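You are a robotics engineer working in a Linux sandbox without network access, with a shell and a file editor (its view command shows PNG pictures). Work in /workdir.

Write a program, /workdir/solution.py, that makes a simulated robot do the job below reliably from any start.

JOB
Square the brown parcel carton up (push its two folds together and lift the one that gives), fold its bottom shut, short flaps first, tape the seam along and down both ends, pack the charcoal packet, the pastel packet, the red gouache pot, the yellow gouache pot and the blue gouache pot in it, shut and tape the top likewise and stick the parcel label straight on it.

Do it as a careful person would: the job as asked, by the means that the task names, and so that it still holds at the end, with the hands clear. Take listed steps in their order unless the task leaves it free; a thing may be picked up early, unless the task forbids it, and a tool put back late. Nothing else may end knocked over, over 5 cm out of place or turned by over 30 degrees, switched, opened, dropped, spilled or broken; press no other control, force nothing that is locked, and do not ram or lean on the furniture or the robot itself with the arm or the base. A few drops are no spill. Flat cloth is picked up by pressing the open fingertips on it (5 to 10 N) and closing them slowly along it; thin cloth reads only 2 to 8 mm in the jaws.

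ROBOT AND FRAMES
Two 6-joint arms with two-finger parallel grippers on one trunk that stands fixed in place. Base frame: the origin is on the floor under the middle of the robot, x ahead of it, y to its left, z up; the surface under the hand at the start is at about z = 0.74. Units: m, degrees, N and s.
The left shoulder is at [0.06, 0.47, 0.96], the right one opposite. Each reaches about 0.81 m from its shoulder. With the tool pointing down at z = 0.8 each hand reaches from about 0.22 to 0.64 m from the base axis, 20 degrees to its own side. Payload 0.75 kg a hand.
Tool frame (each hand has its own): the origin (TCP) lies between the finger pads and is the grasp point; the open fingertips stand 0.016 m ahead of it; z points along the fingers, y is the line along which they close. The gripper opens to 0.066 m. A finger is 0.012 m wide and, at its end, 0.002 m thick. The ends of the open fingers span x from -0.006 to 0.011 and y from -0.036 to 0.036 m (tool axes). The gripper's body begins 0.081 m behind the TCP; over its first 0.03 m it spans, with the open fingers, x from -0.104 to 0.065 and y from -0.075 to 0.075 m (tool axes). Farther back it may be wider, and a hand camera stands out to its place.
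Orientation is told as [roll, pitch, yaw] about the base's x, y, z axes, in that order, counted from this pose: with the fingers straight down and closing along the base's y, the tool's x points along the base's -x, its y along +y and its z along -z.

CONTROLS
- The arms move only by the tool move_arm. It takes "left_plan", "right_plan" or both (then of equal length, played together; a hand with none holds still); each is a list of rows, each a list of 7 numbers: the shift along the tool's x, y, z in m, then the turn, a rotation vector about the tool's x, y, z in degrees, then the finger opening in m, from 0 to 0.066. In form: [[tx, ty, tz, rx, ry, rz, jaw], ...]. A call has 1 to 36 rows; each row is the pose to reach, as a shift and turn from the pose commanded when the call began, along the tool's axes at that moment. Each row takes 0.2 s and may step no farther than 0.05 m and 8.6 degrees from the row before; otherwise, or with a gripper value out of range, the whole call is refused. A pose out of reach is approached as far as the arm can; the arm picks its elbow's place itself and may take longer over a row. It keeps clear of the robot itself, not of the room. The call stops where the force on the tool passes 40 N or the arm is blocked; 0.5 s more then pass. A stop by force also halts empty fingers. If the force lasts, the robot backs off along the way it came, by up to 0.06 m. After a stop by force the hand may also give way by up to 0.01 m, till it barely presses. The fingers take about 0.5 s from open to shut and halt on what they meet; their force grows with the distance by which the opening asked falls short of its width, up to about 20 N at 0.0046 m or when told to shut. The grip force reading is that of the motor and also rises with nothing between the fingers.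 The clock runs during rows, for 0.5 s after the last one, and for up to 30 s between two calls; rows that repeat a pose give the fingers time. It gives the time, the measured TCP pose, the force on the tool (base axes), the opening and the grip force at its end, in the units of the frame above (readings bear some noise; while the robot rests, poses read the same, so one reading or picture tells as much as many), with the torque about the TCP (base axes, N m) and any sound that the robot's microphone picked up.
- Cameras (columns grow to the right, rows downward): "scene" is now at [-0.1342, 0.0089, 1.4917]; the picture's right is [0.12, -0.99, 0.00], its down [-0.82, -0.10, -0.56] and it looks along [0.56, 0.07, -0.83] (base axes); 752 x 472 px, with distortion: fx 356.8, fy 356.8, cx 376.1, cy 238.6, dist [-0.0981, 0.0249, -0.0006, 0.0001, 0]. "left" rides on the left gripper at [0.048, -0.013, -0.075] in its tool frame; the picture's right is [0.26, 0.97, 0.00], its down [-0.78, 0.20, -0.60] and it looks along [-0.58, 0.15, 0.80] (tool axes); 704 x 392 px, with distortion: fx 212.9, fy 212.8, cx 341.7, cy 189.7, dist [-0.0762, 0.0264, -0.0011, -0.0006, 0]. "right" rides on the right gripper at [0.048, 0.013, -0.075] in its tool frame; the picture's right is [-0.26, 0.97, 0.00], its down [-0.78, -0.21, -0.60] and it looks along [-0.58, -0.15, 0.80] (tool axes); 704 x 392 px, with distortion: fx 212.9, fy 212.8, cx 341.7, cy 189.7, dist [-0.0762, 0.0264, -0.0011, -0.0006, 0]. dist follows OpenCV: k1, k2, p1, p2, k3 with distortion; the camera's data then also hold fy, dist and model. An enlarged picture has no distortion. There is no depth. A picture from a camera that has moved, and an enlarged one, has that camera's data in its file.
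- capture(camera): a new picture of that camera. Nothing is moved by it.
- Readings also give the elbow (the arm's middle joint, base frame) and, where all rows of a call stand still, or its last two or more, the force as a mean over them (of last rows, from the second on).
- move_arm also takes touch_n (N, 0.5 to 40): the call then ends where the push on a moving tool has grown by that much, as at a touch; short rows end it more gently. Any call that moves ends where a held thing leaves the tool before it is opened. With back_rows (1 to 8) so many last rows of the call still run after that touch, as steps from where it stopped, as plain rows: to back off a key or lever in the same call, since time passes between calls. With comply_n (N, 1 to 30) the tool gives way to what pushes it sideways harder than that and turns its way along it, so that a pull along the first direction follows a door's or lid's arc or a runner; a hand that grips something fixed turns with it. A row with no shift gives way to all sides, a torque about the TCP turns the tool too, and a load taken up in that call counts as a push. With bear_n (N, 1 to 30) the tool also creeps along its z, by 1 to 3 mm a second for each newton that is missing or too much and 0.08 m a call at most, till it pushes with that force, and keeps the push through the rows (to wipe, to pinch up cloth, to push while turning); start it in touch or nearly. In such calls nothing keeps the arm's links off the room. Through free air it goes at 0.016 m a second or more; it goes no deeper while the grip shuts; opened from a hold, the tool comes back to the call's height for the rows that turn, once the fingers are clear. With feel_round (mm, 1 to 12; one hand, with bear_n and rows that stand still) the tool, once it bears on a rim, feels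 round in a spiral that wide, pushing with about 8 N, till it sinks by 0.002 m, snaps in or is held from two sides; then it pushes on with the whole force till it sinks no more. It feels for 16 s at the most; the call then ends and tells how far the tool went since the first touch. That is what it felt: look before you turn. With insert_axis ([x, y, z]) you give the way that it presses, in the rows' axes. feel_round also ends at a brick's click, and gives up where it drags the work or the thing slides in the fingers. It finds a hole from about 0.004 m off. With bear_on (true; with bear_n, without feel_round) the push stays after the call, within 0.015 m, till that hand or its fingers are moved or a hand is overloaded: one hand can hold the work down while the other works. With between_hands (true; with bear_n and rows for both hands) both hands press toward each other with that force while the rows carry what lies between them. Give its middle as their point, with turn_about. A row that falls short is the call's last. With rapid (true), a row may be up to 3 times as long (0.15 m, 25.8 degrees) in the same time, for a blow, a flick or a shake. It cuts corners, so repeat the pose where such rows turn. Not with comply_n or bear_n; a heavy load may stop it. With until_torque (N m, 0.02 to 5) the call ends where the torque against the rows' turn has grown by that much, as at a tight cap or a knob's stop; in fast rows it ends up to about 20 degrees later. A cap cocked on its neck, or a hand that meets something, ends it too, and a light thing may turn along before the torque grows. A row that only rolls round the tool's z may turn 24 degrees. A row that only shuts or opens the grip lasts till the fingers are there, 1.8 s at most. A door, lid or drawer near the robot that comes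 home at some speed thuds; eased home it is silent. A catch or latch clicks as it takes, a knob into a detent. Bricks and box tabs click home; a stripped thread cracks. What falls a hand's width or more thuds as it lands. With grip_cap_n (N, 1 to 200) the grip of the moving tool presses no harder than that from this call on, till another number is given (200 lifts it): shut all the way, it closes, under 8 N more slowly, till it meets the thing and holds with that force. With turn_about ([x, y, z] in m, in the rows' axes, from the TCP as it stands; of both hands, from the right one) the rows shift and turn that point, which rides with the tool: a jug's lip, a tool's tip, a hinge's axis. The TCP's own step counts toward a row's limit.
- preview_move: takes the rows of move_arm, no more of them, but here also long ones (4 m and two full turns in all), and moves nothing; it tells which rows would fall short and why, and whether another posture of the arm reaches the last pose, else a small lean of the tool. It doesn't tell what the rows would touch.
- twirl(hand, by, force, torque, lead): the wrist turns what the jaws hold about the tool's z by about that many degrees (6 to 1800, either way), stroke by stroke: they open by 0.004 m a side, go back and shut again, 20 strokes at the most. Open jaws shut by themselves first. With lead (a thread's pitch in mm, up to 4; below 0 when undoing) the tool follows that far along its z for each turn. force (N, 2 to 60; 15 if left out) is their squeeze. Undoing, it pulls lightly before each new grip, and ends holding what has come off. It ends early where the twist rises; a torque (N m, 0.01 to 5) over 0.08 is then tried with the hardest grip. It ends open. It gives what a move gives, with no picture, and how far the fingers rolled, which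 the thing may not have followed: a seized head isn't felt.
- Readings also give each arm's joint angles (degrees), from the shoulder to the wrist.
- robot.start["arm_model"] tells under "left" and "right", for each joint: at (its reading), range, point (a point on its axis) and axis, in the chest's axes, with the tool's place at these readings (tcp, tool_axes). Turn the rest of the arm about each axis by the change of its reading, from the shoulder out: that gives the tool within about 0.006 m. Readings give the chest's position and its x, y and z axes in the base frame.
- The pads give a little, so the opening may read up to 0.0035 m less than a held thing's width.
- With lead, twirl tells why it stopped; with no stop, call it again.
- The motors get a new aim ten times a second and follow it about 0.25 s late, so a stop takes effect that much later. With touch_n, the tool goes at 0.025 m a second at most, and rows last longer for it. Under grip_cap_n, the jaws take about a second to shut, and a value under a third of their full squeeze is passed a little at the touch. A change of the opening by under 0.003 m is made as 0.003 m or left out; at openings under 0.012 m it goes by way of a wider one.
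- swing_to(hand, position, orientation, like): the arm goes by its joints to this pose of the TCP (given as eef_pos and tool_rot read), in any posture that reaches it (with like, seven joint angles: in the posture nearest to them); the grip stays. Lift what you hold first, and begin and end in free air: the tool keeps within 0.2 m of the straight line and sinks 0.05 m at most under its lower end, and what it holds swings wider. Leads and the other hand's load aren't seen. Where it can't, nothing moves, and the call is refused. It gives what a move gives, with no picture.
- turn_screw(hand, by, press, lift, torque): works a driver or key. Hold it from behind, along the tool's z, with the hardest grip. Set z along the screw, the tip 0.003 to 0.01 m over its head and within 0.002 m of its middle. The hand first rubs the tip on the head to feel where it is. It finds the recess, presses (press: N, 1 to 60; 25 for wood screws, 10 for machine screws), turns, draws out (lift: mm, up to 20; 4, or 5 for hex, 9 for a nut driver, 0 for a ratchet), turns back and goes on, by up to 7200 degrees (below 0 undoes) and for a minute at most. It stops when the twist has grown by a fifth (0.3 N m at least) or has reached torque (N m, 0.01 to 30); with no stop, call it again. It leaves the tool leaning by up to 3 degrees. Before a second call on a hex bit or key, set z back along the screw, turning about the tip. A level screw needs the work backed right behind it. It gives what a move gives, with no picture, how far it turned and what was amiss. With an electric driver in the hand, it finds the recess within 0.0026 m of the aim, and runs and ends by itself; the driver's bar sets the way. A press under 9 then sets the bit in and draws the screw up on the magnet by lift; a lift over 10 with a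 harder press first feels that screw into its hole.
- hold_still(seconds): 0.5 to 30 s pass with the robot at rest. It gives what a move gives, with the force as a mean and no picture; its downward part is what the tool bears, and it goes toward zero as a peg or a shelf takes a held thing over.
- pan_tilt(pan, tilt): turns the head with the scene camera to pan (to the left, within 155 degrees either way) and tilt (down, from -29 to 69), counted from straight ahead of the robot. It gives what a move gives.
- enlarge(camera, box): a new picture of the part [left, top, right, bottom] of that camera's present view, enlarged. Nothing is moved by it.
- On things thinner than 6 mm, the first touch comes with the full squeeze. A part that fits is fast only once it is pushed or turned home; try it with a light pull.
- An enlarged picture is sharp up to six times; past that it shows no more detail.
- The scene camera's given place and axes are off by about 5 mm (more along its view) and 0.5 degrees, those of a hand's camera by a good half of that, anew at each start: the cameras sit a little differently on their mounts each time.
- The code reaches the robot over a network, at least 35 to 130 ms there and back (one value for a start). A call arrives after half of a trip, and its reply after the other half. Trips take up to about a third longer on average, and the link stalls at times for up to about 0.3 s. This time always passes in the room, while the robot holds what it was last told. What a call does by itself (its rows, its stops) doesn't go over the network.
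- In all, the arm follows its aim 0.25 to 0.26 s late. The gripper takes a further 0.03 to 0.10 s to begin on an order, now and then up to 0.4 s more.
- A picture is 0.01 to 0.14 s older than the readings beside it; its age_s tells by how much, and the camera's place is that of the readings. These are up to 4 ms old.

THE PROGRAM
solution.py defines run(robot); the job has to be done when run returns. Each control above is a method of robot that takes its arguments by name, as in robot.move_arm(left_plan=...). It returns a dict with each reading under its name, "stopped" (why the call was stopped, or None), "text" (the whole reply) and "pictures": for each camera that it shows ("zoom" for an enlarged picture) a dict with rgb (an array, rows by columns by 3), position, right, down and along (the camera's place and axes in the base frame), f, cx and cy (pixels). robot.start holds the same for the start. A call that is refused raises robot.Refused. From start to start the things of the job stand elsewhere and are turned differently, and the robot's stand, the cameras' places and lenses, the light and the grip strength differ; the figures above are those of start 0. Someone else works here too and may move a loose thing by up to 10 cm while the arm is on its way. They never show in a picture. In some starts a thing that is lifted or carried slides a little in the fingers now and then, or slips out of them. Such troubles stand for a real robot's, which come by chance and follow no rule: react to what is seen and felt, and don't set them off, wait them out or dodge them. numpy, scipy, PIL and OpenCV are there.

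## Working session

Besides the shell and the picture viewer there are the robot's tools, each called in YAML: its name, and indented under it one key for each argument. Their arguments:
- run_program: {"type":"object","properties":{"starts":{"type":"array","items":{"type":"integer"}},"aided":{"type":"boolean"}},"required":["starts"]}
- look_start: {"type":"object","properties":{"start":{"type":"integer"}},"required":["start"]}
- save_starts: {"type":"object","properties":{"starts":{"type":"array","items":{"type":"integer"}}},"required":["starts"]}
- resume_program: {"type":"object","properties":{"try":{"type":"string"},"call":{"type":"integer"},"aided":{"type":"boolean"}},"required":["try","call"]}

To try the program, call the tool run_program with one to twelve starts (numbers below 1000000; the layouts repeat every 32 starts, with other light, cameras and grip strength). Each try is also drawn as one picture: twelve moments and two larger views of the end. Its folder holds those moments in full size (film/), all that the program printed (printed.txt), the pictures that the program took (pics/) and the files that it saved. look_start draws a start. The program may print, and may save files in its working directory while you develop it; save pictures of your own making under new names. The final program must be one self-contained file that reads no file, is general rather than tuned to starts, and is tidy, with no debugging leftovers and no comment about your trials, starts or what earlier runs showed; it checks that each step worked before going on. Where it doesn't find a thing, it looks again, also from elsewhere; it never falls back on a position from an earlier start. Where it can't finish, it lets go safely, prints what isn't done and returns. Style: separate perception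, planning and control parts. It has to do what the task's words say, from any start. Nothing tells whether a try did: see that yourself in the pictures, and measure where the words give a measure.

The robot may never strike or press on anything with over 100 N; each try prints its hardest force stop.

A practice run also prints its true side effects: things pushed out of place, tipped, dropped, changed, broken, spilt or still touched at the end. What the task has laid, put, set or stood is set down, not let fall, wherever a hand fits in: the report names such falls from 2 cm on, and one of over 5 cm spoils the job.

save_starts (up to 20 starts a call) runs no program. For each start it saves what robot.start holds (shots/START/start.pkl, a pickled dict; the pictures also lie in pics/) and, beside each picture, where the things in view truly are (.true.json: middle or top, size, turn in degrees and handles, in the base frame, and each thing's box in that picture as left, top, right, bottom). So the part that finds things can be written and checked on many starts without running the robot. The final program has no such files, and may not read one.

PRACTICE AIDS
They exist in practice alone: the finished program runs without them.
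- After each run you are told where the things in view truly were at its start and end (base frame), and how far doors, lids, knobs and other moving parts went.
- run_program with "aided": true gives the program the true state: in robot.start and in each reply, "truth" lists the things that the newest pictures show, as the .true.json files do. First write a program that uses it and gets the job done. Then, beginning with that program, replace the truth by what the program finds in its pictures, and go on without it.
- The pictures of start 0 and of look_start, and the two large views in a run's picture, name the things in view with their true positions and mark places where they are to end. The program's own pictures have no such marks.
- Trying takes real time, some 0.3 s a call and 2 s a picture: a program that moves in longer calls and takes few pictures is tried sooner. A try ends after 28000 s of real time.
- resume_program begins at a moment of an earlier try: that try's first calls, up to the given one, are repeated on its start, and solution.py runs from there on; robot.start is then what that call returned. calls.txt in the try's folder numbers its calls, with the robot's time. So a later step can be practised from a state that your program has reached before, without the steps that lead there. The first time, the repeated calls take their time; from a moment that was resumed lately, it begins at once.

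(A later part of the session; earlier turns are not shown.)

```bash
cd /workdir; ls dev dev/src; wc -l dev/src/*
```

```text
dev:
__pycache__
a.png
armfit.py
b.png
build.py
c.png
chain.sh
deck.png
design.py
drift.py
dry.py
dry_patch.py
ds.py
ed.py
exp.py
exp_chain.py
exp_flip.py
final_072.py
fit1.py
fit2.py
gunfit.py
last.sh
lay.py
lg.py
lh.py
lib0.py
lib1.py
longstat.py
m0.png
m12.png
m4.png
m8.png
mont.py
ortho.py
out.sh
overlay.py
packtest.py
rep.py
s1.py
shoulder.py
src
src_070
src_071
t1.py
t2.py
t3.py
t4.py
t5.py
t_aside.py
t_astr.py
t_card.py
t_clear.py
t_clear2.py
t_feed.py
t_g.py
t_gun.py
t_hang.py
t_lab.py
t_leaf.py
t_moved.py
t_p2.py
t_p3.py
t_p4.py
t_p5.py
t_p6.py
t_p7.py
t_peaks.py
t_room.py
t_things.py
t_wall.py
tile.py
tips.py
tips2.py
tqplan.py
truecarton.py

dev/src:
a_base.py
b_control.py
c_view.py
d_plan.py
e_job.py
   165 dev/src/a_base.py
   381 dev/src/b_control.py
   666 dev/src/c_view.py
   522 dev/src/d_plan.py
   706 dev/src/e_job.py
  2440 total
```

```bash
cd /workdir; cat dev/src/e_job.py
```

```text
# ======================================================================================
# The job
# ======================================================================================

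WORK_AREA = {FLAT_CARTON: ([0.37, 0.03], 0.17), GUN: ([0.38, -0.27], 0.16), LABEL: ([0.42, -0.42], 0.15),
             **{good: ([0.41, 0.41], 0.2) for good in GOODS}}
ATTEMPTS, TRIES = 8, 5  # of a whole step, and of a part of it


class Job:
    """Each step begins with a look, so that it can be tried again after any trouble."""

    def __init__(self, robot):
        self.arms = Arms(robot)
        self.eyes = Eyes(self.arms)
        self.gun = self.gun_home = self.gun_rest = self.hang = self.grip = self.carton = None
        self.untaped, self.passes = {}, Counter()
        self.failures = 0

    def steps(self):
        return [("calibrating", self.calibrate),
                ("drawing the tape gun aside", self.draw_gun_aside),
                ("squaring the carton", self.square),
                ("standing it bottom up", partial(self.stand_up, standing(FOLDING_PLACE, BOTTOM_UP_Z))),
                ("shutting and taping the bottom", partial(self.seal, FOLDING_PLACE, BOTTOM_TAPING_PLACE)),
                ("tipping the carton over", self.tip_over),
                ("standing it upright", partial(self.stand_up, standing(PACKING_PLACE, UPRIGHT_Z))),
                ("spreading its flaps", partial(self.spread_long_flaps, PACKING_PLACE)),
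                *[(f"packing the {good.name}", partial(self.pack, good)) for good in GOODS],
                ("shutting and taping the top", partial(self.seal, PACKING_PLACE, TOP_TAPING_PLACE)),
                ("putting the tape gun back", self.return_gun),
                ("sticking the label on", self.stick_label),
                ("pressing the label down", self.press_label)]

    def attempt(self, step):
        for self.failures in range(ATTEMPTS):
            try:
                if self.failures:
                    self.withdraw()
                return step()
            except Trouble as trouble:
                print('  !! TROUBLE', DEV.n, trouble)
                last = trouble
                if isinstance(trouble, Slipped):
                    self.hold_gun(None)
        with suppress(Trouble):
            self.withdraw()
        raise last

    def withdraw(self):
        """Puts the gun down, lets go of the carton and takes the hands out of the way."""
        arms = self.arms
        if self.grip is not None:
            self.put_gun_down()
        arms.busy.clear()
        working = [hand for hand in HANDS if not arms.parked(hand)]
        if working:
            arms.grip({hand: min(arms.width(hand) + 0.015, JAW_OPEN) for hand in working})
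        for hand in working:
            arms.move({hand: away(hand, arms.wanted(hand))})
        self.park()

    def reach(self, paths):
        """Brings hands to the start of their paths."""
        for hand, path in paths.items():
            self.arms.travel(hand, path)

    def park(self, hands=HANDS):
        for hand in hands:
            self.arms.park(hand)

    def hover(self, thing, frame, paths_for):
        """Brings the hands near a thing, and again if it has been moved meanwhile. Gives its frame."""
        for _ in range(TRIES):
            self.reach(paths_for(frame))
            before, frame = frame, self.eyes.find(thing, frame[:2, 3])
            if close(before, frame, 0.015, 10) and not self.arms.parked(*paths_for(frame)):
                return frame
            print('  !! MOVED', thing.name, fr(before), fr(frame), tru(thing.name))
        raise Trouble(f"the {thing.name} does not stay put")

    def look_at_carton(self, *other_states):
        self.park()
        self.carton = self.eyes.find_carton(self.carton, *other_states)
        return self.carton.frame

    def go_to_carton(self, jaws, paths):
        """Brings the hands to the start of their paths, and makes sure that the carton is still there."""
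        self.arms.grip(jaws)
        self.reach(paths)
        seen = self.eyes.carton(self.carton)
        if seen is not None and not close(seen.frame, self.carton.frame, 0.02, 10):
            raise Trouble("the carton has been moved")

    # Getting ready --------------------------------------------------------------------

    def calibrate(self):
        arms, eyes = self.arms, self.eyes
        arms.grip({hand: JAW_OPEN for hand in HANDS})
        for hand in HANDS:
            arms.synchronise(hand)
            arms.glide(hand, [PARK_JOINTS])
        eyes.turn_head(0)
        eyes.learn_table_hue()
        for hand in HANDS:
            seen = 0
            for joints in SURVEY_POSTURES:
                arms.glide(hand, [joints, joints])
                seen += eyes.sight_fingertips(hand)
            arms.glide(hand, [PARK_JOINTS])
            if seen < len(SURVEY_POSTURES):
                raise Trouble(f"the {hand} fingertips are not to be seen")
        if eyes.update_calibration() > 0.002:
            raise Trouble("the camera and the arms do not agree")

    def feel_table(self, hand, tool):
        """Touches the table from just above it, and corrects the calibration by what is felt."""
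        arms = self.arms
        corners = tip_corners(JAW_OPEN)
        arms.follow({hand: raised(tool, TABLE_Z + 0.002 - place(tool, corners)[:, 2].min())}, step=0.01)
        if arms.feel_down(hand) and place(arms.measured(hand), corners)[:, 2].min() < TABLE_Z + 0.0055:
            self.eyes.calibration.touches += [(hand, arms.told(hand), corners, TABLE_Z)] * 3
            self.eyes.update_calibration()
        arms.move({hand: raised(tool, 0.015)}, step=0.01)

    def draw_gun_aside(self):
        self.gun = self.eyes.find(GUN, *WORK_AREA[GUN])
        self.gun_rest = gun_aside(self.eyes.find(LABEL, *WORK_AREA[LABEL]))
        self.draw_gun(self.gun_rest)

    def return_gun(self):
        self.bring_carton(LABELLING_PLACE, 0.02, 8)
        self.gun = self.eyes.find(GUN, self.gun[:2, 3])
        self.draw_gun(self.gun_home)

    def draw_gun(self, goal):
        """Slides the lying gun over the table."""
        self.grasp_gun(drawing_hold, FULL_GRIP, [drawing_hold(goal)])
        self.arms.follow({RIGHT: drawing_hold(goal)}, step=0.012)
        self.let_go_of_gun()
        self.gun = self.eyes.find(GUN, goal[:2, 3])
        if not close(self.gun, goal, 0.02, 12):
            raise Trouble("the gun has not come along")

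    def settle_gun(self):
        """Sees to it that the gun lies at its resting place, between the carton and the label feeder."""
        self.gun = self.eyes.find(GUN, self.gun_rest[:2, 3])
        print('   gun at', fr(self.gun), 'rest', fr(self.gun_rest), tru('red tape gun'))
        if not close(self.gun, self.gun_rest, 0.014, 6):
            self.draw_gun(self.gun_rest)

    def grasp_gun(self, hold, force, later):
        """Takes the lying gun by its handle, in a posture that also suits later poses."""
        arms = self.arms
        arms.grip({RIGHT: JAW_OPEN})
        self.gun = self.hover(GUN, self.gun, lambda gun: {RIGHT: [raised(hold(gun), 0.1), hold(gun), *later]})
        self.gun_home = self.gun if self.gun_home is None else self.gun_home
        arms.follow({RIGHT: [raised(hold(self.gun), 0.05), hold(self.gun)]}, step=0.015)
        arms.grip({RIGHT: 0.0}, force)
        if abs(arms.width(RIGHT) - HANDLE_WIDTH) > 0.005:
            raise Trouble("the gun's handle is not in the jaws")

    def let_go_of_gun(self):
        self.hold_gun(None)
        self.arms.grip({RIGHT: JAW_OPEN})
        self.arms.follow({RIGHT: raised(self.arms.wanted(RIGHT), np.clip(0.95 - self.arms.wanted(RIGHT)[2, 3], 0.02, 0.12))})
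        self.arms.park(RIGHT)

    # Squaring -------------------------------------------------------------------------

    def square(self):
        if self.carton is None or self.carton.angle < 15:
            self.carton = Tube.of(self.lay_carton_ready(), 2)
        self.open_carton(self.carton.flat, max(self.carton.angle - 8, 2), FOLD_HEIGHTS[self.failures % len(FOLD_HEIGHTS)])
        self.look_at_carton(*[Tube.of(self.carton.flat, angle) for angle in (2, 30)])
        if self.carton.angle < 55:
            raise Trouble("the carton does not stay open")

    def lay_carton_ready(self):
        """Slides the flat carton to where the fingers can get at both folds. Gives its frame."""
        arms, eyes = self.arms, self.eyes
        arms.grip({hand: JAW_OPEN for hand in HANDS})
        flat = eyes.find(FLAT_CARTON, *WORK_AREA[FLAT_CARTON])
        eyes.learn_backdrop(FLAT_CARTON.at(flat))
        goal = squaring_place(eyes.room(FLAT_CARTON.at(flat)))
        for attempt in range(TRIES):
            if close(flat, goal, 0.008 + 0.004 * attempt, 3 + attempt):
                return flat
            flat = self.hover(FLAT_CARTON, flat, lambda frame: both(on_flat_carton, [frame, frame, goal], [0.08, 0, 0]))
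            arms.follow(both(on_flat_carton, [flat] * 2, [0.02, -0.004]), step=0.012)
            arms.follow(both(on_flat_carton, [goal], [-0.004]), step=0.012, angle=2)
            arms.follow(both(on_flat_carton, [goal], [0.08]))
            flat = eyes.find(FLAT_CARTON, goal[:2, 3], 0.15)
            print('flat', fr(flat), 'goal', fr(goal))
        raise Trouble("the flat carton cannot be slid into the clear")

    def open_carton(self, flat, start, height):
        """Pushes the folds together and lifts the right one, to well beyond square for the creases to set."""
        arms, flat_still = self.arms, start < 5
        heights = {LEFT: 0.0, RIGHT: height}

        def folds(angles, squeezes=(None,)):
            return both(lambda hand, angle, squeeze: at_fold(hand, flat, angle, squeeze, heights[hand]),
                        angles, itertools.cycle(squeezes))

        def squeezed():
            return (arms.lag(RIGHT) - arms.lag(LEFT)) @ flat[:3, 0]

        beside = {hand: path[0] for hand, path in folds([start], [-0.012]).items()}
        later = folds(np.linspace(start, OVERBEND, 6))
        self.go_to_carton({hand: JAW_OPEN for hand in HANDS}, {hand: [raised(beside[hand], 0.08)] + later[hand] for hand in HANDS})
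        arms.follow({hand: raised(beside[hand], 0.02) for hand in HANDS})
        for hand in HANDS if flat_still else [LEFT]:
            self.feel_table(hand, beside[hand])
        for gap in np.linspace(0.012, 0.003, 6):
            arms.follow(folds([start], [-gap]), step=0.005, hold=1)
            for hand in HANDS:
                excess = arms.measured(hand)[2, 3] - beside[hand][2, 3]
                heights[hand] -= np.clip(excess, -0.001, 0.002) * (abs(excess) > 0.0007)
            print('   z', [float(round((arms.measured(hand)[2, 3] - beside[hand][2, 3]) * 1e3, 1)) for hand in HANDS], end='')
        arms.follow(folds([start]), step=0.005, hold=1)
        show(arms, 'pre'); angles('wall')
        angle = start
        for rising in np.array_split(np.arange(start + 2, 91, 2), 5):
            if squeezed() > (0.05 if angle < 50 else 0.03) or angle < 40 and flat_still and squeezed() < 0.012:
                break
            arms.follow(folds(rising), step=0.012)
            show(arms, 'th%d' % rising[-1]); angles('wall')
            angle = rising[-1]
        else:
            arms.follow(folds(np.arange(90, OVERBEND + 1, 5)), step=0.012)
            show(arms, 'over'); angles('wall')
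            arms.wait(30)
            back = np.arange(OVERBEND - 5, 84, -5)
            arms.follow(folds(back, np.interp(back, [90, 110], [0.002, 0.007])), step=0.015)
            start = angle = 85
        if angle > start:
            arms.follow(folds(np.linspace(angle, start, 8), [0.004]), step=0.015)
        arms.follow({hand: off_fold(hand, arms.wanted(hand), flat) for hand in HANDS}, step=0.012)
        self.carton = Tube.of(flat, 75)
        angles('wall')

    # Moving the carton ----------------------------------------------------------------

    def stand_up(self, goal):
        """Takes the lying carton by its near short flaps, squares it and stands it up."""
        if isinstance(self.carton, Tube):
            self.look_at_carton()
            lying = self.carton
            try:
                self.carry_by_flaps(standing_up(replace(lying, angle=90).frame, goal), lying.angle)
            finally:
                self.withdraw()
                self.look_at_carton(Carton(goal), lying)
        if isinstance(self.carton, Tube):
            raise Trouble("the carton is still lying")

    def carry_by_flaps(self, frames, angle=90.0):
        """Pinches both short flaps, takes the carton through the frames and leaves it there."""
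        arms, carton, count = self.arms, self.carton.frame, len(frames)
        approach = both(round_short_flap, [raised(carton, 0.06), carton, carton], [angle] * 3, [0] * 3, [0.065, 0.05, 0])
        carrying = both(round_short_flap, frames, [90] * count, [0, 0] + [10] * (count - 2))
        self.go_to_carton({hand: 0.055 for hand in HANDS}, {hand: approach[hand] + carrying[hand] for hand in HANDS})
        arms.follow(approach, step=0.02)
        arms.grip({hand: 0.0 for hand in HANDS}, GENTLE_GRIP)
        show(arms, 'pinch'); angles('wall')
        if not all(0.001 < arms.width(hand) < 0.007 for hand in HANDS):
            raise Trouble("a flap is not in the jaws")
        arms.follow(carrying, step=0.016, angle=3.5, despite_slip=True)
        show(arms, 'down'); angles('wall')
        arms.grip({hand: PUSHING_JAW for hand in HANDS})
        arms.follow(both(round_short_flap, frames[-1:], [90], [10], [0.055]))
        self.park()

    def carry_by_walls(self, hold, frames):
        """Squeezes the carton between the hands, takes it through the frames and leaves it there."""
        arms, frame = self.arms, self.carton.frame

        def holding(frames, gap):
            return both(hold.at, frames, [gap] * len(frames))

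        approach = {hand: hold.way_to(hand, frame) for hand in HANDS}
        self.go_to_carton({hand: hold.jaw for hand in HANDS},
                          {hand: approach[hand] + holding(frames, 0.0)[hand] for hand in HANDS})
        arms.follow(approach)
        gap = -hold.squeeze
        arms.follow(holding([frame], gap), step=0.008, hold=1)
        for first in range(0, len(frames), 4):
            give = (arms.lag(RIGHT) - arms.lag(LEFT)) @ frame[:3, 0] / 2
            print(DEV.n, 'carry %d gap %d give %d' % (first, gap * 1e3, give * 1e3), holdrep(arms))
            if first and give < 0.3 * hold.squeeze:
                break
            gap = np.clip(gap + give - hold.squeeze, -hold.squeeze - 0.012, -hold.squeeze + 0.004)
            arms.follow(holding(frames[first:first + 4], gap), step=0.015, angle=3.5)
            frame = frames[first:first + 4][-1]
        arms.follow(holding([frame], 0.015), step=0.012)
        arms.follow({hand: hold.way_to(hand, frame)[::-1] for hand in HANDS})
        self.park()

    def bring_carton(self, spot, distance, angle):
        """Sees to it that the standing carton is near enough to a place."""
< truncated lines 304-414 >
...         step=0.012)
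        arms.busy.add(LEFT)
        arms.follow({RIGHT: raised(arms.wanted(RIGHT), 0.075)})
        arms.park(RIGHT)
        show(arms, 'astride'); angles('flap')
        if arms.lag(LEFT)[2] > 0.028:
            raise Trouble("the long flaps do not shut")

    def steady_lid(self):
        """Puts the left hand beside a seam that stays shut by itself."""
        path = [beside_seam(self.carton.frame, depth) for depth in (-0.08, -0.02, 0.016)]
        self.go_to_carton({LEFT: HOLDING_JAW}, {LEFT: path})
        self.arms.follow({LEFT: path}, step=0.015)
        self.arms.busy.add(LEFT)

    # Packing --------------------------------------------------------------------------

    def pack(self, good):
        """Takes one of the goods from the board, and sets it down in its slot."""
        self.bring_carton(PACKING_PLACE, 0.03, 14)
        arms, eyes, carton, grip = self.arms, self.eyes, self.carton.frame, goods_grip(good, self.failures > 0)
        others = [eyes.spot(other, *WORK_AREA[other]) for other in GOODS[GOODS.index(good) + 1:]]
        shape = eyes.shape_of(good, *WORK_AREA[good]) if self.failures else good
        found = eyes.find(shape, *WORK_AREA[good])
        if within(carton, found):
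            return
        way_in = [frame @ grip for frame in into_slot(good, carton)]

        def way_down(frame):
            return way_to_goods(shape, frame, grip, carton, [other for other in others if other is not None], way_in)

        arms.grip({LEFT: JAW_OPEN})
        found = self.hover(shape, found, lambda frame: {LEFT: way_down(frame) + way_down(frame)[:1] + way_in})
        high, above, hold = way_down(found)
        arms.follow({LEFT: [high, above]}, hold=1)
        arms.take_up_lag(LEFT)
        seen = eyes.spot(shape, found[:2, 3], 0.11)
        print('   above', None if seen is None else mm(seen[:2, 3] - found[:2, 3]))
        if seen is not None and moved(seen, found, 0.014, 15):
            raise Trouble(f"the {good.name} has been moved")
        arms.follow({LEFT: hold}, step=0.012)
        if arms.lag(LEFT)[2] > 0.007:
            raise Trouble(f"a finger has come down on the {good.name}")
        print(good.name, 'found', fr(found), 'true', tru(good.name))
        arms.grip({LEFT: 0.0}, GENTLE_GRIP)
        show(arms, 'grip', [LEFT])
        if not 0.034 < arms.width(LEFT) < 0.056:
            raise Trouble(f"the {good.name} is not in the jaws")
        try:
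            arms.follow({LEFT: [high, *way_in[:3]]}, step=0.02, hold=1)
        except Slipped:
            raise
        except Trouble:
            arms.follow({LEFT: [way_in[0], high, hold]})
            raise
        arms.take_up_lag(LEFT)
        arms.follow({LEFT: raised(way_in[3], 0.003 + 0.012 * (self.failures > 0))}, step=0.008)
        arms.feel_down(LEFT, 0.008 + 0.012 * (self.failures > 0))
        show(arms, 'set', [LEFT]); inhand(self, good, grip)
        arms.grip({LEFT: arms.width(LEFT) + 0.009})
        arms.follow({LEFT: [raised(way_in[3], 0.03), way_in[1], way_in[0]]}, step=0.015)
        inhand(self, good, grip)

    # Taping ---------------------------------------------------------------------------

    def take_gun(self):
        """Lifts the gun in a light grip, so that it swings down onto its rest, and then grips it hard."""
        arms, carton = self.arms, self.carton.frame
        strokes = [gun_on(carton, *waypoint) for stroke in STROKES for waypoint in stroke.coming]
        for _ in range(TRIES):
            way = way_to_seam(self.gun, carton)
            self.grasp_gun(gun_hold, SWINGING_GRIP, lifting(self.gun) + [frame @ gun_grip() for frame in way + strokes])
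            self.hold_gun((GUN_HANG, GUN_SLIDE))
            try:
                arms.follow({RIGHT: lifting(self.gun)}, step=0.015, hold=3)
                arms.grip({RIGHT: 0.0}, FULL_GRIP)
                show(arms, 'lifted', [RIGHT], True)
                self.move_gun(way_to_seam(self.gun, carton))
                self.look_at_held_gun(sideways=True)
                if abs(self.hang[0] - GUN_HANG) < 7:
                    return
                print('  !! HANG', DEV.n, self.hang)
                self.put_gun_down()
            except Slipped:
                print('  !! SLIPPED', DEV.n)
                self.let_go_of_gun()
            self.settle_gun()
        raise Trouble("the gun keeps sliding in the jaws")

    def hold_gun(self, hang):
        """Notes how the gun hangs in the right hand, or with None that it does not."""
        self.hang, self.grip = hang, None if hang is None else gun_grip(*hang)
        self.arms.load[RIGHT] = NO_LOAD if hang is None else (GUN_MASS, place(invert(self.grip), GUN_WEIGHT_AT))
        (self.arms.busy.discard if hang is None else self.arms.busy.add)(RIGHT)

    def look_at_held_gun(self, sideways):
        """How far the gun has slid along its handle shows only where the camera sees it from the side."""
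        seen = self.eyes.held_gun(self.hang, (5, 0.008 * sideways))
        self.hold_gun(self.hang if seen is None else seen)

    def move_gun(self, frames, **options):
        self.arms.follow({RIGHT: [frame @ self.grip for frame in frames]}, **options)

    def roll(self, waypoints, shift, **options):
        seam = self.carton.frame @ pose(shift)
        self.move_gun([gun_on(seam, *waypoint) for waypoint in waypoints], **options)

    def held_gun_frame(self):
        return self.arms.wanted(RIGHT) @ invert(self.grip)

    def roller_lag(self):
        roller = place(invert(self.grip), ROLLER)
        return place(self.arms.measured(RIGHT), roller) - place(self.arms.wanted(RIGHT), roller)

    def stroke(self, stroke, shift):
        """Lays tape along one face. Gives how often it is heard to come off the roll."""
        arms, pressing, rolling = self.arms, np.array(stroke.pressing, float), np.array(stroke.rolling)
        normal = unit(self.carton.frame[:3, :3] @ (pressing[0] * -X if pressing[0] else Z))
        self.roll(stroke.coming, shift, step=0.015)
        arms.anchor(RIGHT)
        self.look_at_held_gun(sideways=False)
        depth, heard = -0.016, arms.sounds.count("rip")
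        self.roll([stroke.coming[-1], rolling[0] + depth * pressing], shift, step=0.01, hold=1)
        arms.take_up_lag(RIGHT)
        while depth < stroke.deepest and self.roller_lag() @ normal < stroke.firm:
            depth += np.clip(0.6 * (stroke.firm - self.roller_lag() @ normal), 0.004, 0.006)
            self.roll([rolling[0] + depth * pressing], shift, step=0.005, hold=1)
        leaving = stroke.leaving
        for waypoint in rolling:
            self.roll([waypoint + depth * pressing], shift, step=0.007, angle=3)
            if waypoint[1] < 0.02: rep = gunrep(self, waypoint + depth * pressing)
            if np.linalg.norm(np.cross(self.roller_lag(), normal)) > SNAGGED_LAG:
                print('  !! SNAG', DEV.n, mm(self.roller_lag()))
                leaving = stroke.coming[::-1]
                break
            depth = min(depth + np.clip(stroke.firm - self.roller_lag() @ normal, 0.0, 0.002), stroke.deepest + 0.004)
        print(rep, 'depth', mm(depth), 'rips', arms.sounds.count('rip') - heard, 'shift', mm(shift))
        self.roll(leaving, shift, step=0.012)
        return arms.sounds.count("rip") - heard

    def tape(self, astride):
        """Tapes the seam that the left hand holds shut, and goes again over what is seen to have stayed bare."""
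        arms, eyes = self.arms, self.eyes
        for _ in range(3):
            self.carton = eyes.carton(self.carton, behind=gun_bulk(self.held_gun_frame())) or self.carton
            carton = self.carton.frame
            for stroke in [stroke for stroke in STROKES if stroke in self.untaped]:
                if stroke in STROKES[2:] and astride:
                    if ALONG_FAR_HALF in self.untaped:
                        break
                    arms.follow({LEFT: [astride_seam(carton, -0.02), beside_seam(carton, -0.02), beside_seam(carton, 0.016)]},
                                step=0.015)
                    astride = False
                sidestep = stroke.sidesteps[self.passes[stroke] % len(stroke.sidesteps)]
                self.passes[stroke] += 1
                if self.stroke(stroke, self.untaped[stroke] + sidestep * Y) > 1:
                    del self.untaped[stroke]
            self.move_gun(off_carton(carton, self.held_gun_frame()) + [beyond_carton(carton)])
            self.review_tape(eyes.look(place(carton, LID * Z), 0.17), STROKES[1:])
            if not self.untaped:
                return
            self.look_at_held_gun(sideways=True)

    def review_tape(self, view, strokes):
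        """Notes which of the strokes a picture shows to be done, and shifts the others toward their bare spots.

        Tells whether it shows that of all of them.
        """
        telling = True
        for stroke in strokes:
            shown = [taped(view, self.carton.frame, spot, stroke.contrast) for spot in stroke.spots]
            print('   tape', STROKES.index(stroke), ''.join({None: '?', True: '#', False: '.'}[s] for s in shown))
            bare = [spot for spot, covered in zip(stroke.spots, shown) if covered is False]
            if bare:
                self.untaped[stroke] = np.clip(np.mean(bare, axis=0) - np.mean(stroke.spots, axis=0), -0.008, 0.008)
            elif None in shown:
                telling = False
            else:
                self.untaped.pop(stroke, None)
        return telling

    def inspect_tape(self):
        """Looks over the whole length of the tape, with the hands off the carton."""
        arms, carton = self.arms, self.look_at_carton(*self.carton.sprung())
        self.review_tape(self.eyes.look(place(carton, LID * Z), 0.17), STROKES[1:])
        way = behind_far_wall(carton)
        arms.grip({RIGHT: JAW_OPEN})
        arms.travel(RIGHT, way)
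        for tool in way[1:]:
            arms.follow({RIGHT: tool})
            if self.review_tape(self.eyes.look_from(RIGHT), [UP_FAR_WALL]):
                break
        arms.follow({RIGHT: way[0]})
        self.park()
        if self.untaped:
            raise Trouble("the tape has not taken all along")

    def put_gun_down(self):
        """Stands the gun on its roller and lowers the handle, in a light grip that lets it swing back."""
        arms, carton = self.arms, self.carton.frame
        way = way_to_seam(self.gun_rest, carton)[::-1]
        leaving = off_carton(carton, arms.wanted(RIGHT) @ invert(gun_grip())) + way[:1]
        arms.follow({RIGHT: [frame @ gun_grip() for frame in leaving]})
        self.look_at_held_gun(sideways=True)
        arms.follow({RIGHT: [frame @ gun_grip() for frame in way]})
        touching_down, *lowering = laying_down(self.gun_rest, *self.hang)
        arms.follow({RIGHT: [raised(touching_down, 0.09), raised(touching_down, 0.01)]})
        arms.follow({RIGHT: raised(touching_down, -0.004)}, step=0.005)
        arms.grip({RIGHT: 0.0}, SWINGING_GRIP)
        arms.load[RIGHT] = NO_LOAD
        arms.follow({RIGHT: lowering}, step=0.012)
        show(arms, 'flat', [RIGHT]); print(tru('red tape gun'))
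        self.let_go_of_gun()

    # Labelling ------------------------------------------------------------------------

    def peel_label(self, later):
        """Pinches the end of the label that stands out from its feeder, and peels it off."""
        arms = self.arms
        arms.grip({RIGHT: 0.03})
        label = self.hover(LABEL, self.eyes.find(LABEL, *WORK_AREA[LABEL]),
                           lambda frame: {RIGHT: to_label(frame) + peeling(frame) + later})
        arms.follow({RIGHT: to_label(label)[:3]}, step=0.015, hold=1)
        arms.take_up_lag(RIGHT)
        arms.follow({RIGHT: to_label(label)[2:]}, step=0.008, hold=1)
        arms.grip({RIGHT: 0.0}, FULL_GRIP)
        arms.busy.add(RIGHT)
        arms.follow({RIGHT: peeling(label)}, step=0.008)
        pic(self, 'peeled')

    def stick_label(self):
        spot = label_place(self.look_at_carton())
        if not (self.failures and self.eyes.stuck_label(spot) is not None):
            self.peel_label([frame @ label_grip() for frame in [raised(laying(spot)[0], 0.06)] + laying(spot)])
            self.carton = self.eyes.carton(self.carton) or self.carton
            self.lay_label(label_place(self.carton.frame))

    def lay_label(self, spot):
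        """Lays the label on from its free end, which the left hand then holds while the right one lets go."""
        arms, eyes, grip, frames = self.arms, self.eyes, label_grip(), laying(spot)
        arms.follow({RIGHT: raised(frames[0], 0.06) @ grip})
        for height in (0.035, 0.018):
            arms.follow({RIGHT: raised(frames[0], height) @ grip}, step=0.008, hold=1)
            arms.take_up_lag(RIGHT)
            pic(self, 'hover')
            seen = eyes.held_label()
            if seen is None and eyes.spot(LABEL, *WORK_AREA[LABEL]) is not None:
                raise Trouble("the label has stayed on its feeder")
            grip = grip if seen is None else seen
        arms.follow({RIGHT: [frame @ grip for frame in [raised(frames[0], 0.012)] + frames]}, step=0.005)
        pic(self, 'laid')
        pressing = [on_label(spot, 0.015, depth, PUSHING_JAW) for depth in (-0.08, -0.01, 0.006)]
        arms.grip({LEFT: PUSHING_JAW})
        arms.travel(LEFT, pressing)
        arms.follow({LEFT: pressing}, step=0.012)
        arms.busy.discard(RIGHT)
        arms.grip({RIGHT: 0.012})
        arms.follow({RIGHT: off_label(arms.wanted(RIGHT), spot)}, step=0.006)
        pic(self, 'off')
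        arms.follow({LEFT: pressing[0]})

    def press_label(self):
        """Presses the label down spot by spot, and checks that it lies straight."""
        arms, label = self.arms, self.find_stuck_label()
        for jaw in (0.022, 0.056):
            dabs = dabbing(label, jaw)
            arms.grip({LEFT: jaw})
            arms.travel(LEFT, [raised(dabs[0][0], 0.05), *dabs[0], *dabs[-1]])
            for over, on in dabs:
                arms.follow({LEFT: [raised(arms.wanted(LEFT), 0.015), over, on]}, step=0.012, hold=1)
            show(arms, 'dab', [LEFT])
            arms.follow({LEFT: raised(arms.wanted(LEFT), 0.06)})
        if not close(self.find_stuck_label(), label_place(self.carton.frame), 0.03, 6):
            raise Trouble("the label is not straight")
        print(lab(), truebox())

    def find_stuck_label(self):
        label = self.eyes.stuck_label(label_place(self.look_at_carton()))
        if label is None:
            raise Trouble("the label is not on the carton")
        return label


def run(robot):
    job = Job(robot)
    steps = job.steps()
    for index, (name, step) in enumerate(steps):
        try:
            job.attempt(step)
        except Trouble as trouble:
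            print(f"Stopped because {trouble}. Not done: {', '.join(name for name, _ in steps[index:])}.")
            return
    print("The parcel is packed, taped and labelled.")
```

```bash
cd /workdir; sed -n 300,425p dev/src/e_job.py
```

```text
        self.park()

    def bring_carton(self, spot, distance, angle):
        """Sees to it that the standing carton is near enough to a place."""
        goal = standing(spot, self.carton.frame[2, 3])
        for attempt in range(TRIES):
            if close(self.look_at_carton(), goal, distance + 0.004 * attempt, angle + attempt):
                return
            frames = sliding(self.carton.frame, goal)
            if max(self.carton.short) < 45:
                self.carry_by_flaps([raised(frame, 0.003) for frame in frames] + [goal])
            else:
                self.carry_by_walls(sliding_hold(frames), frames)
            self.carton = replace(self.carton, frame=goal)
        raise Trouble("the carton cannot be brought into place")

    def tip_over(self):
        if isinstance(self.carton, Carton):
            self.bring_carton(TIPPING_PLACE, 0.02, 8)
            frames = tipping(self.carton.frame)
            self.carry_by_walls(TIPPING_HOLD, frames)
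            self.look_at_carton(Tube(*frames[-1][:2, 3], yaw_of(frames[-1]), 90, shut=True))
        if isinstance(self.carton, Carton):
            raise Trouble("the carton is still standing")

    # Folding --------------------------------------------------------------------------

    def seal(self, folding_place, taping_place):
        """Folds the upper flaps shut and tapes them."""
        if max(self.carton.long) > 30:
            self.look_at_carton(*self.carton.sprung())
        if max(self.carton.long) < 30:
            self.fold_short_flaps(folding_place)
            self.untaped, self.passes = {stroke: np.zeros(3) for stroke in STROKES}, Counter()
        if self.untaped:
            self.park()
            self.settle_gun()
            self.bring_carton(clear_of_gun(taping_place, self.gun), 0.012, 5)
            loose = min(self.carton.long) < 80 or not self.passes
            if loose:
                self.fold_long_flaps()
            else:
                self.steady_lid()
            self.take_gun()
            self.tape(astride=loose)
            self.withdraw()
        self.inspect_tape()

    def fold_short_flaps(self, spot):
        """Bends the short flaps in well beyond level, for them to stay about level."""
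        self.bring_carton(spot, 0.03, 12)
        arms, carton = self.arms, self.carton.frame
        catches = {hand: 0 for hand in HANDS}

        def pushing(first, last):
            angles = np.linspace(first, last, abs(last - first) // 10 + 1)
            return {hand: [on_short_flap(hand, carton @ pose(FLAP_SIDESTEPS[catches[hand]] * Y), angle) for angle in angles]
                    for hand in HANDS}

        self.go_to_carton({hand: PUSHING_JAW for hand in HANDS},
                          {hand: [raised(path[0], 0.06)] + path for hand, path in pushing(-20, SHORT_OVERBEND).items()})
        arms.follow(pushing(-20, 50), step=0.015)
        self.carton = replace(self.carton, short=(90, 90))
        while True:
            arms.follow(pushing(50, 140), step=0.015)
            show(arms, 'short1')
            caught = [hand for hand in HANDS if arms.lag(hand)[2] > 0.02]
            if not caught:
                arms.follow(pushing(140, SHORT_OVERBEND), step=0.015)
                show(arms, 'short')
                arms.wait(10 + 10 * min(self.failures, 2))
                arms.follow(pushing(SHORT_OVERBEND, 140))
            arms.follow(pushing(140, 50))
            if not caught or any(catches[hand] + 1 == len(FLAP_SIDESTEPS) for hand in caught):
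                break
            catches.update({hand: catches[hand] + 1 for hand in caught})
        arms.follow({hand: raised(arms.wanted(hand), 0.06) for hand in HANDS})
        if caught:
            raise Trouble("a short flap does not fold in")

    def spread_long_flaps(self, spot):
        """Bends the long flaps outward, to make room for the hands between them."""
        self.bring_carton(spot, 0.03, 12)
        if max(self.carton.long) < -12:
            return
        arms, carton = self.arms, self.carton.frame
        outward = np.linspace(-22, 72, 12)
        paths = both(spreading, [raised(carton, 0.05)] + [carton] * 12, np.r_[outward[0], outward])
        self.go_to_carton({hand: 0.0 for hand in HANDS}, paths)
        arms.follow(paths, step=0.015)
        show(arms, 'spread')
        arms.follow(both(spreading, [carton] * 3 + [raised(carton, 0.05)], [50, 30, 10, 0]))
        self.carton = replace(self.carton, long=(-SPREAD, -SPREAD))
        self.look_at_carton()
        angles('flap')
        if max(self.carton.long) > -8:
            raise Trouble("a long flap still stands in the way")

    def fold_long_flaps(self):
        """Folds the long flaps shut, and leaves the left hand holding both down."""
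        arms, carton = self.arms, self.carton.frame
        start = min(*self.carton.long, 0)
        inward = np.linspace(start - 10, 90, 14)
        paths = both(on_long_flap, [raised(carton, 0.08)] + [carton] * 15, np.r_[inward[0], inward[0], inward],
                     [0.3 * start / 1000 - 0.012] * 2 + [0.0] * 14)
        self.go_to_carton({LEFT: HOLDING_JAW, RIGHT: PUSHING_JAW}, paths)
        arms.follow(paths, step=0.015, tries=1)
        self.carton = replace(self.carton, long=(60, 60))
        arms.follow(both(on_long_flap, [carton], [90], [0.014]), step=0.005, hold=10)
        show(arms, 'long'); angles('flap')
        shut = replace(self.carton, long=(90, 90))
        self.carton = self.eyes.carton(shut) or shut
        carton = self.carton.frame
        arms.follow({LEFT: [on_long_flap(LEFT, carton, 90, 0.008), astride_seam(carton, 0.008), astride_seam(carton, 0.016)]},
                    step=0.012)
        arms.busy.add(LEFT)
        arms.follow({RIGHT: raised(arms.wanted(RIGHT), 0.075)})
        arms.park(RIGHT)
        show(arms, 'astride'); angles('flap')
        if arms.lag(LEFT)[2] > 0.028:
            raise Trouble("the long flaps do not shut")

    def steady_lid(self):
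        """Puts the left hand beside a seam that stays shut by itself."""
        path = [beside_seam(self.carton.frame, depth) for depth in (-0.08, -0.02, 0.016)]
        self.go_to_carton({LEFT: HOLDING_JAW}, {LEFT: path})
```

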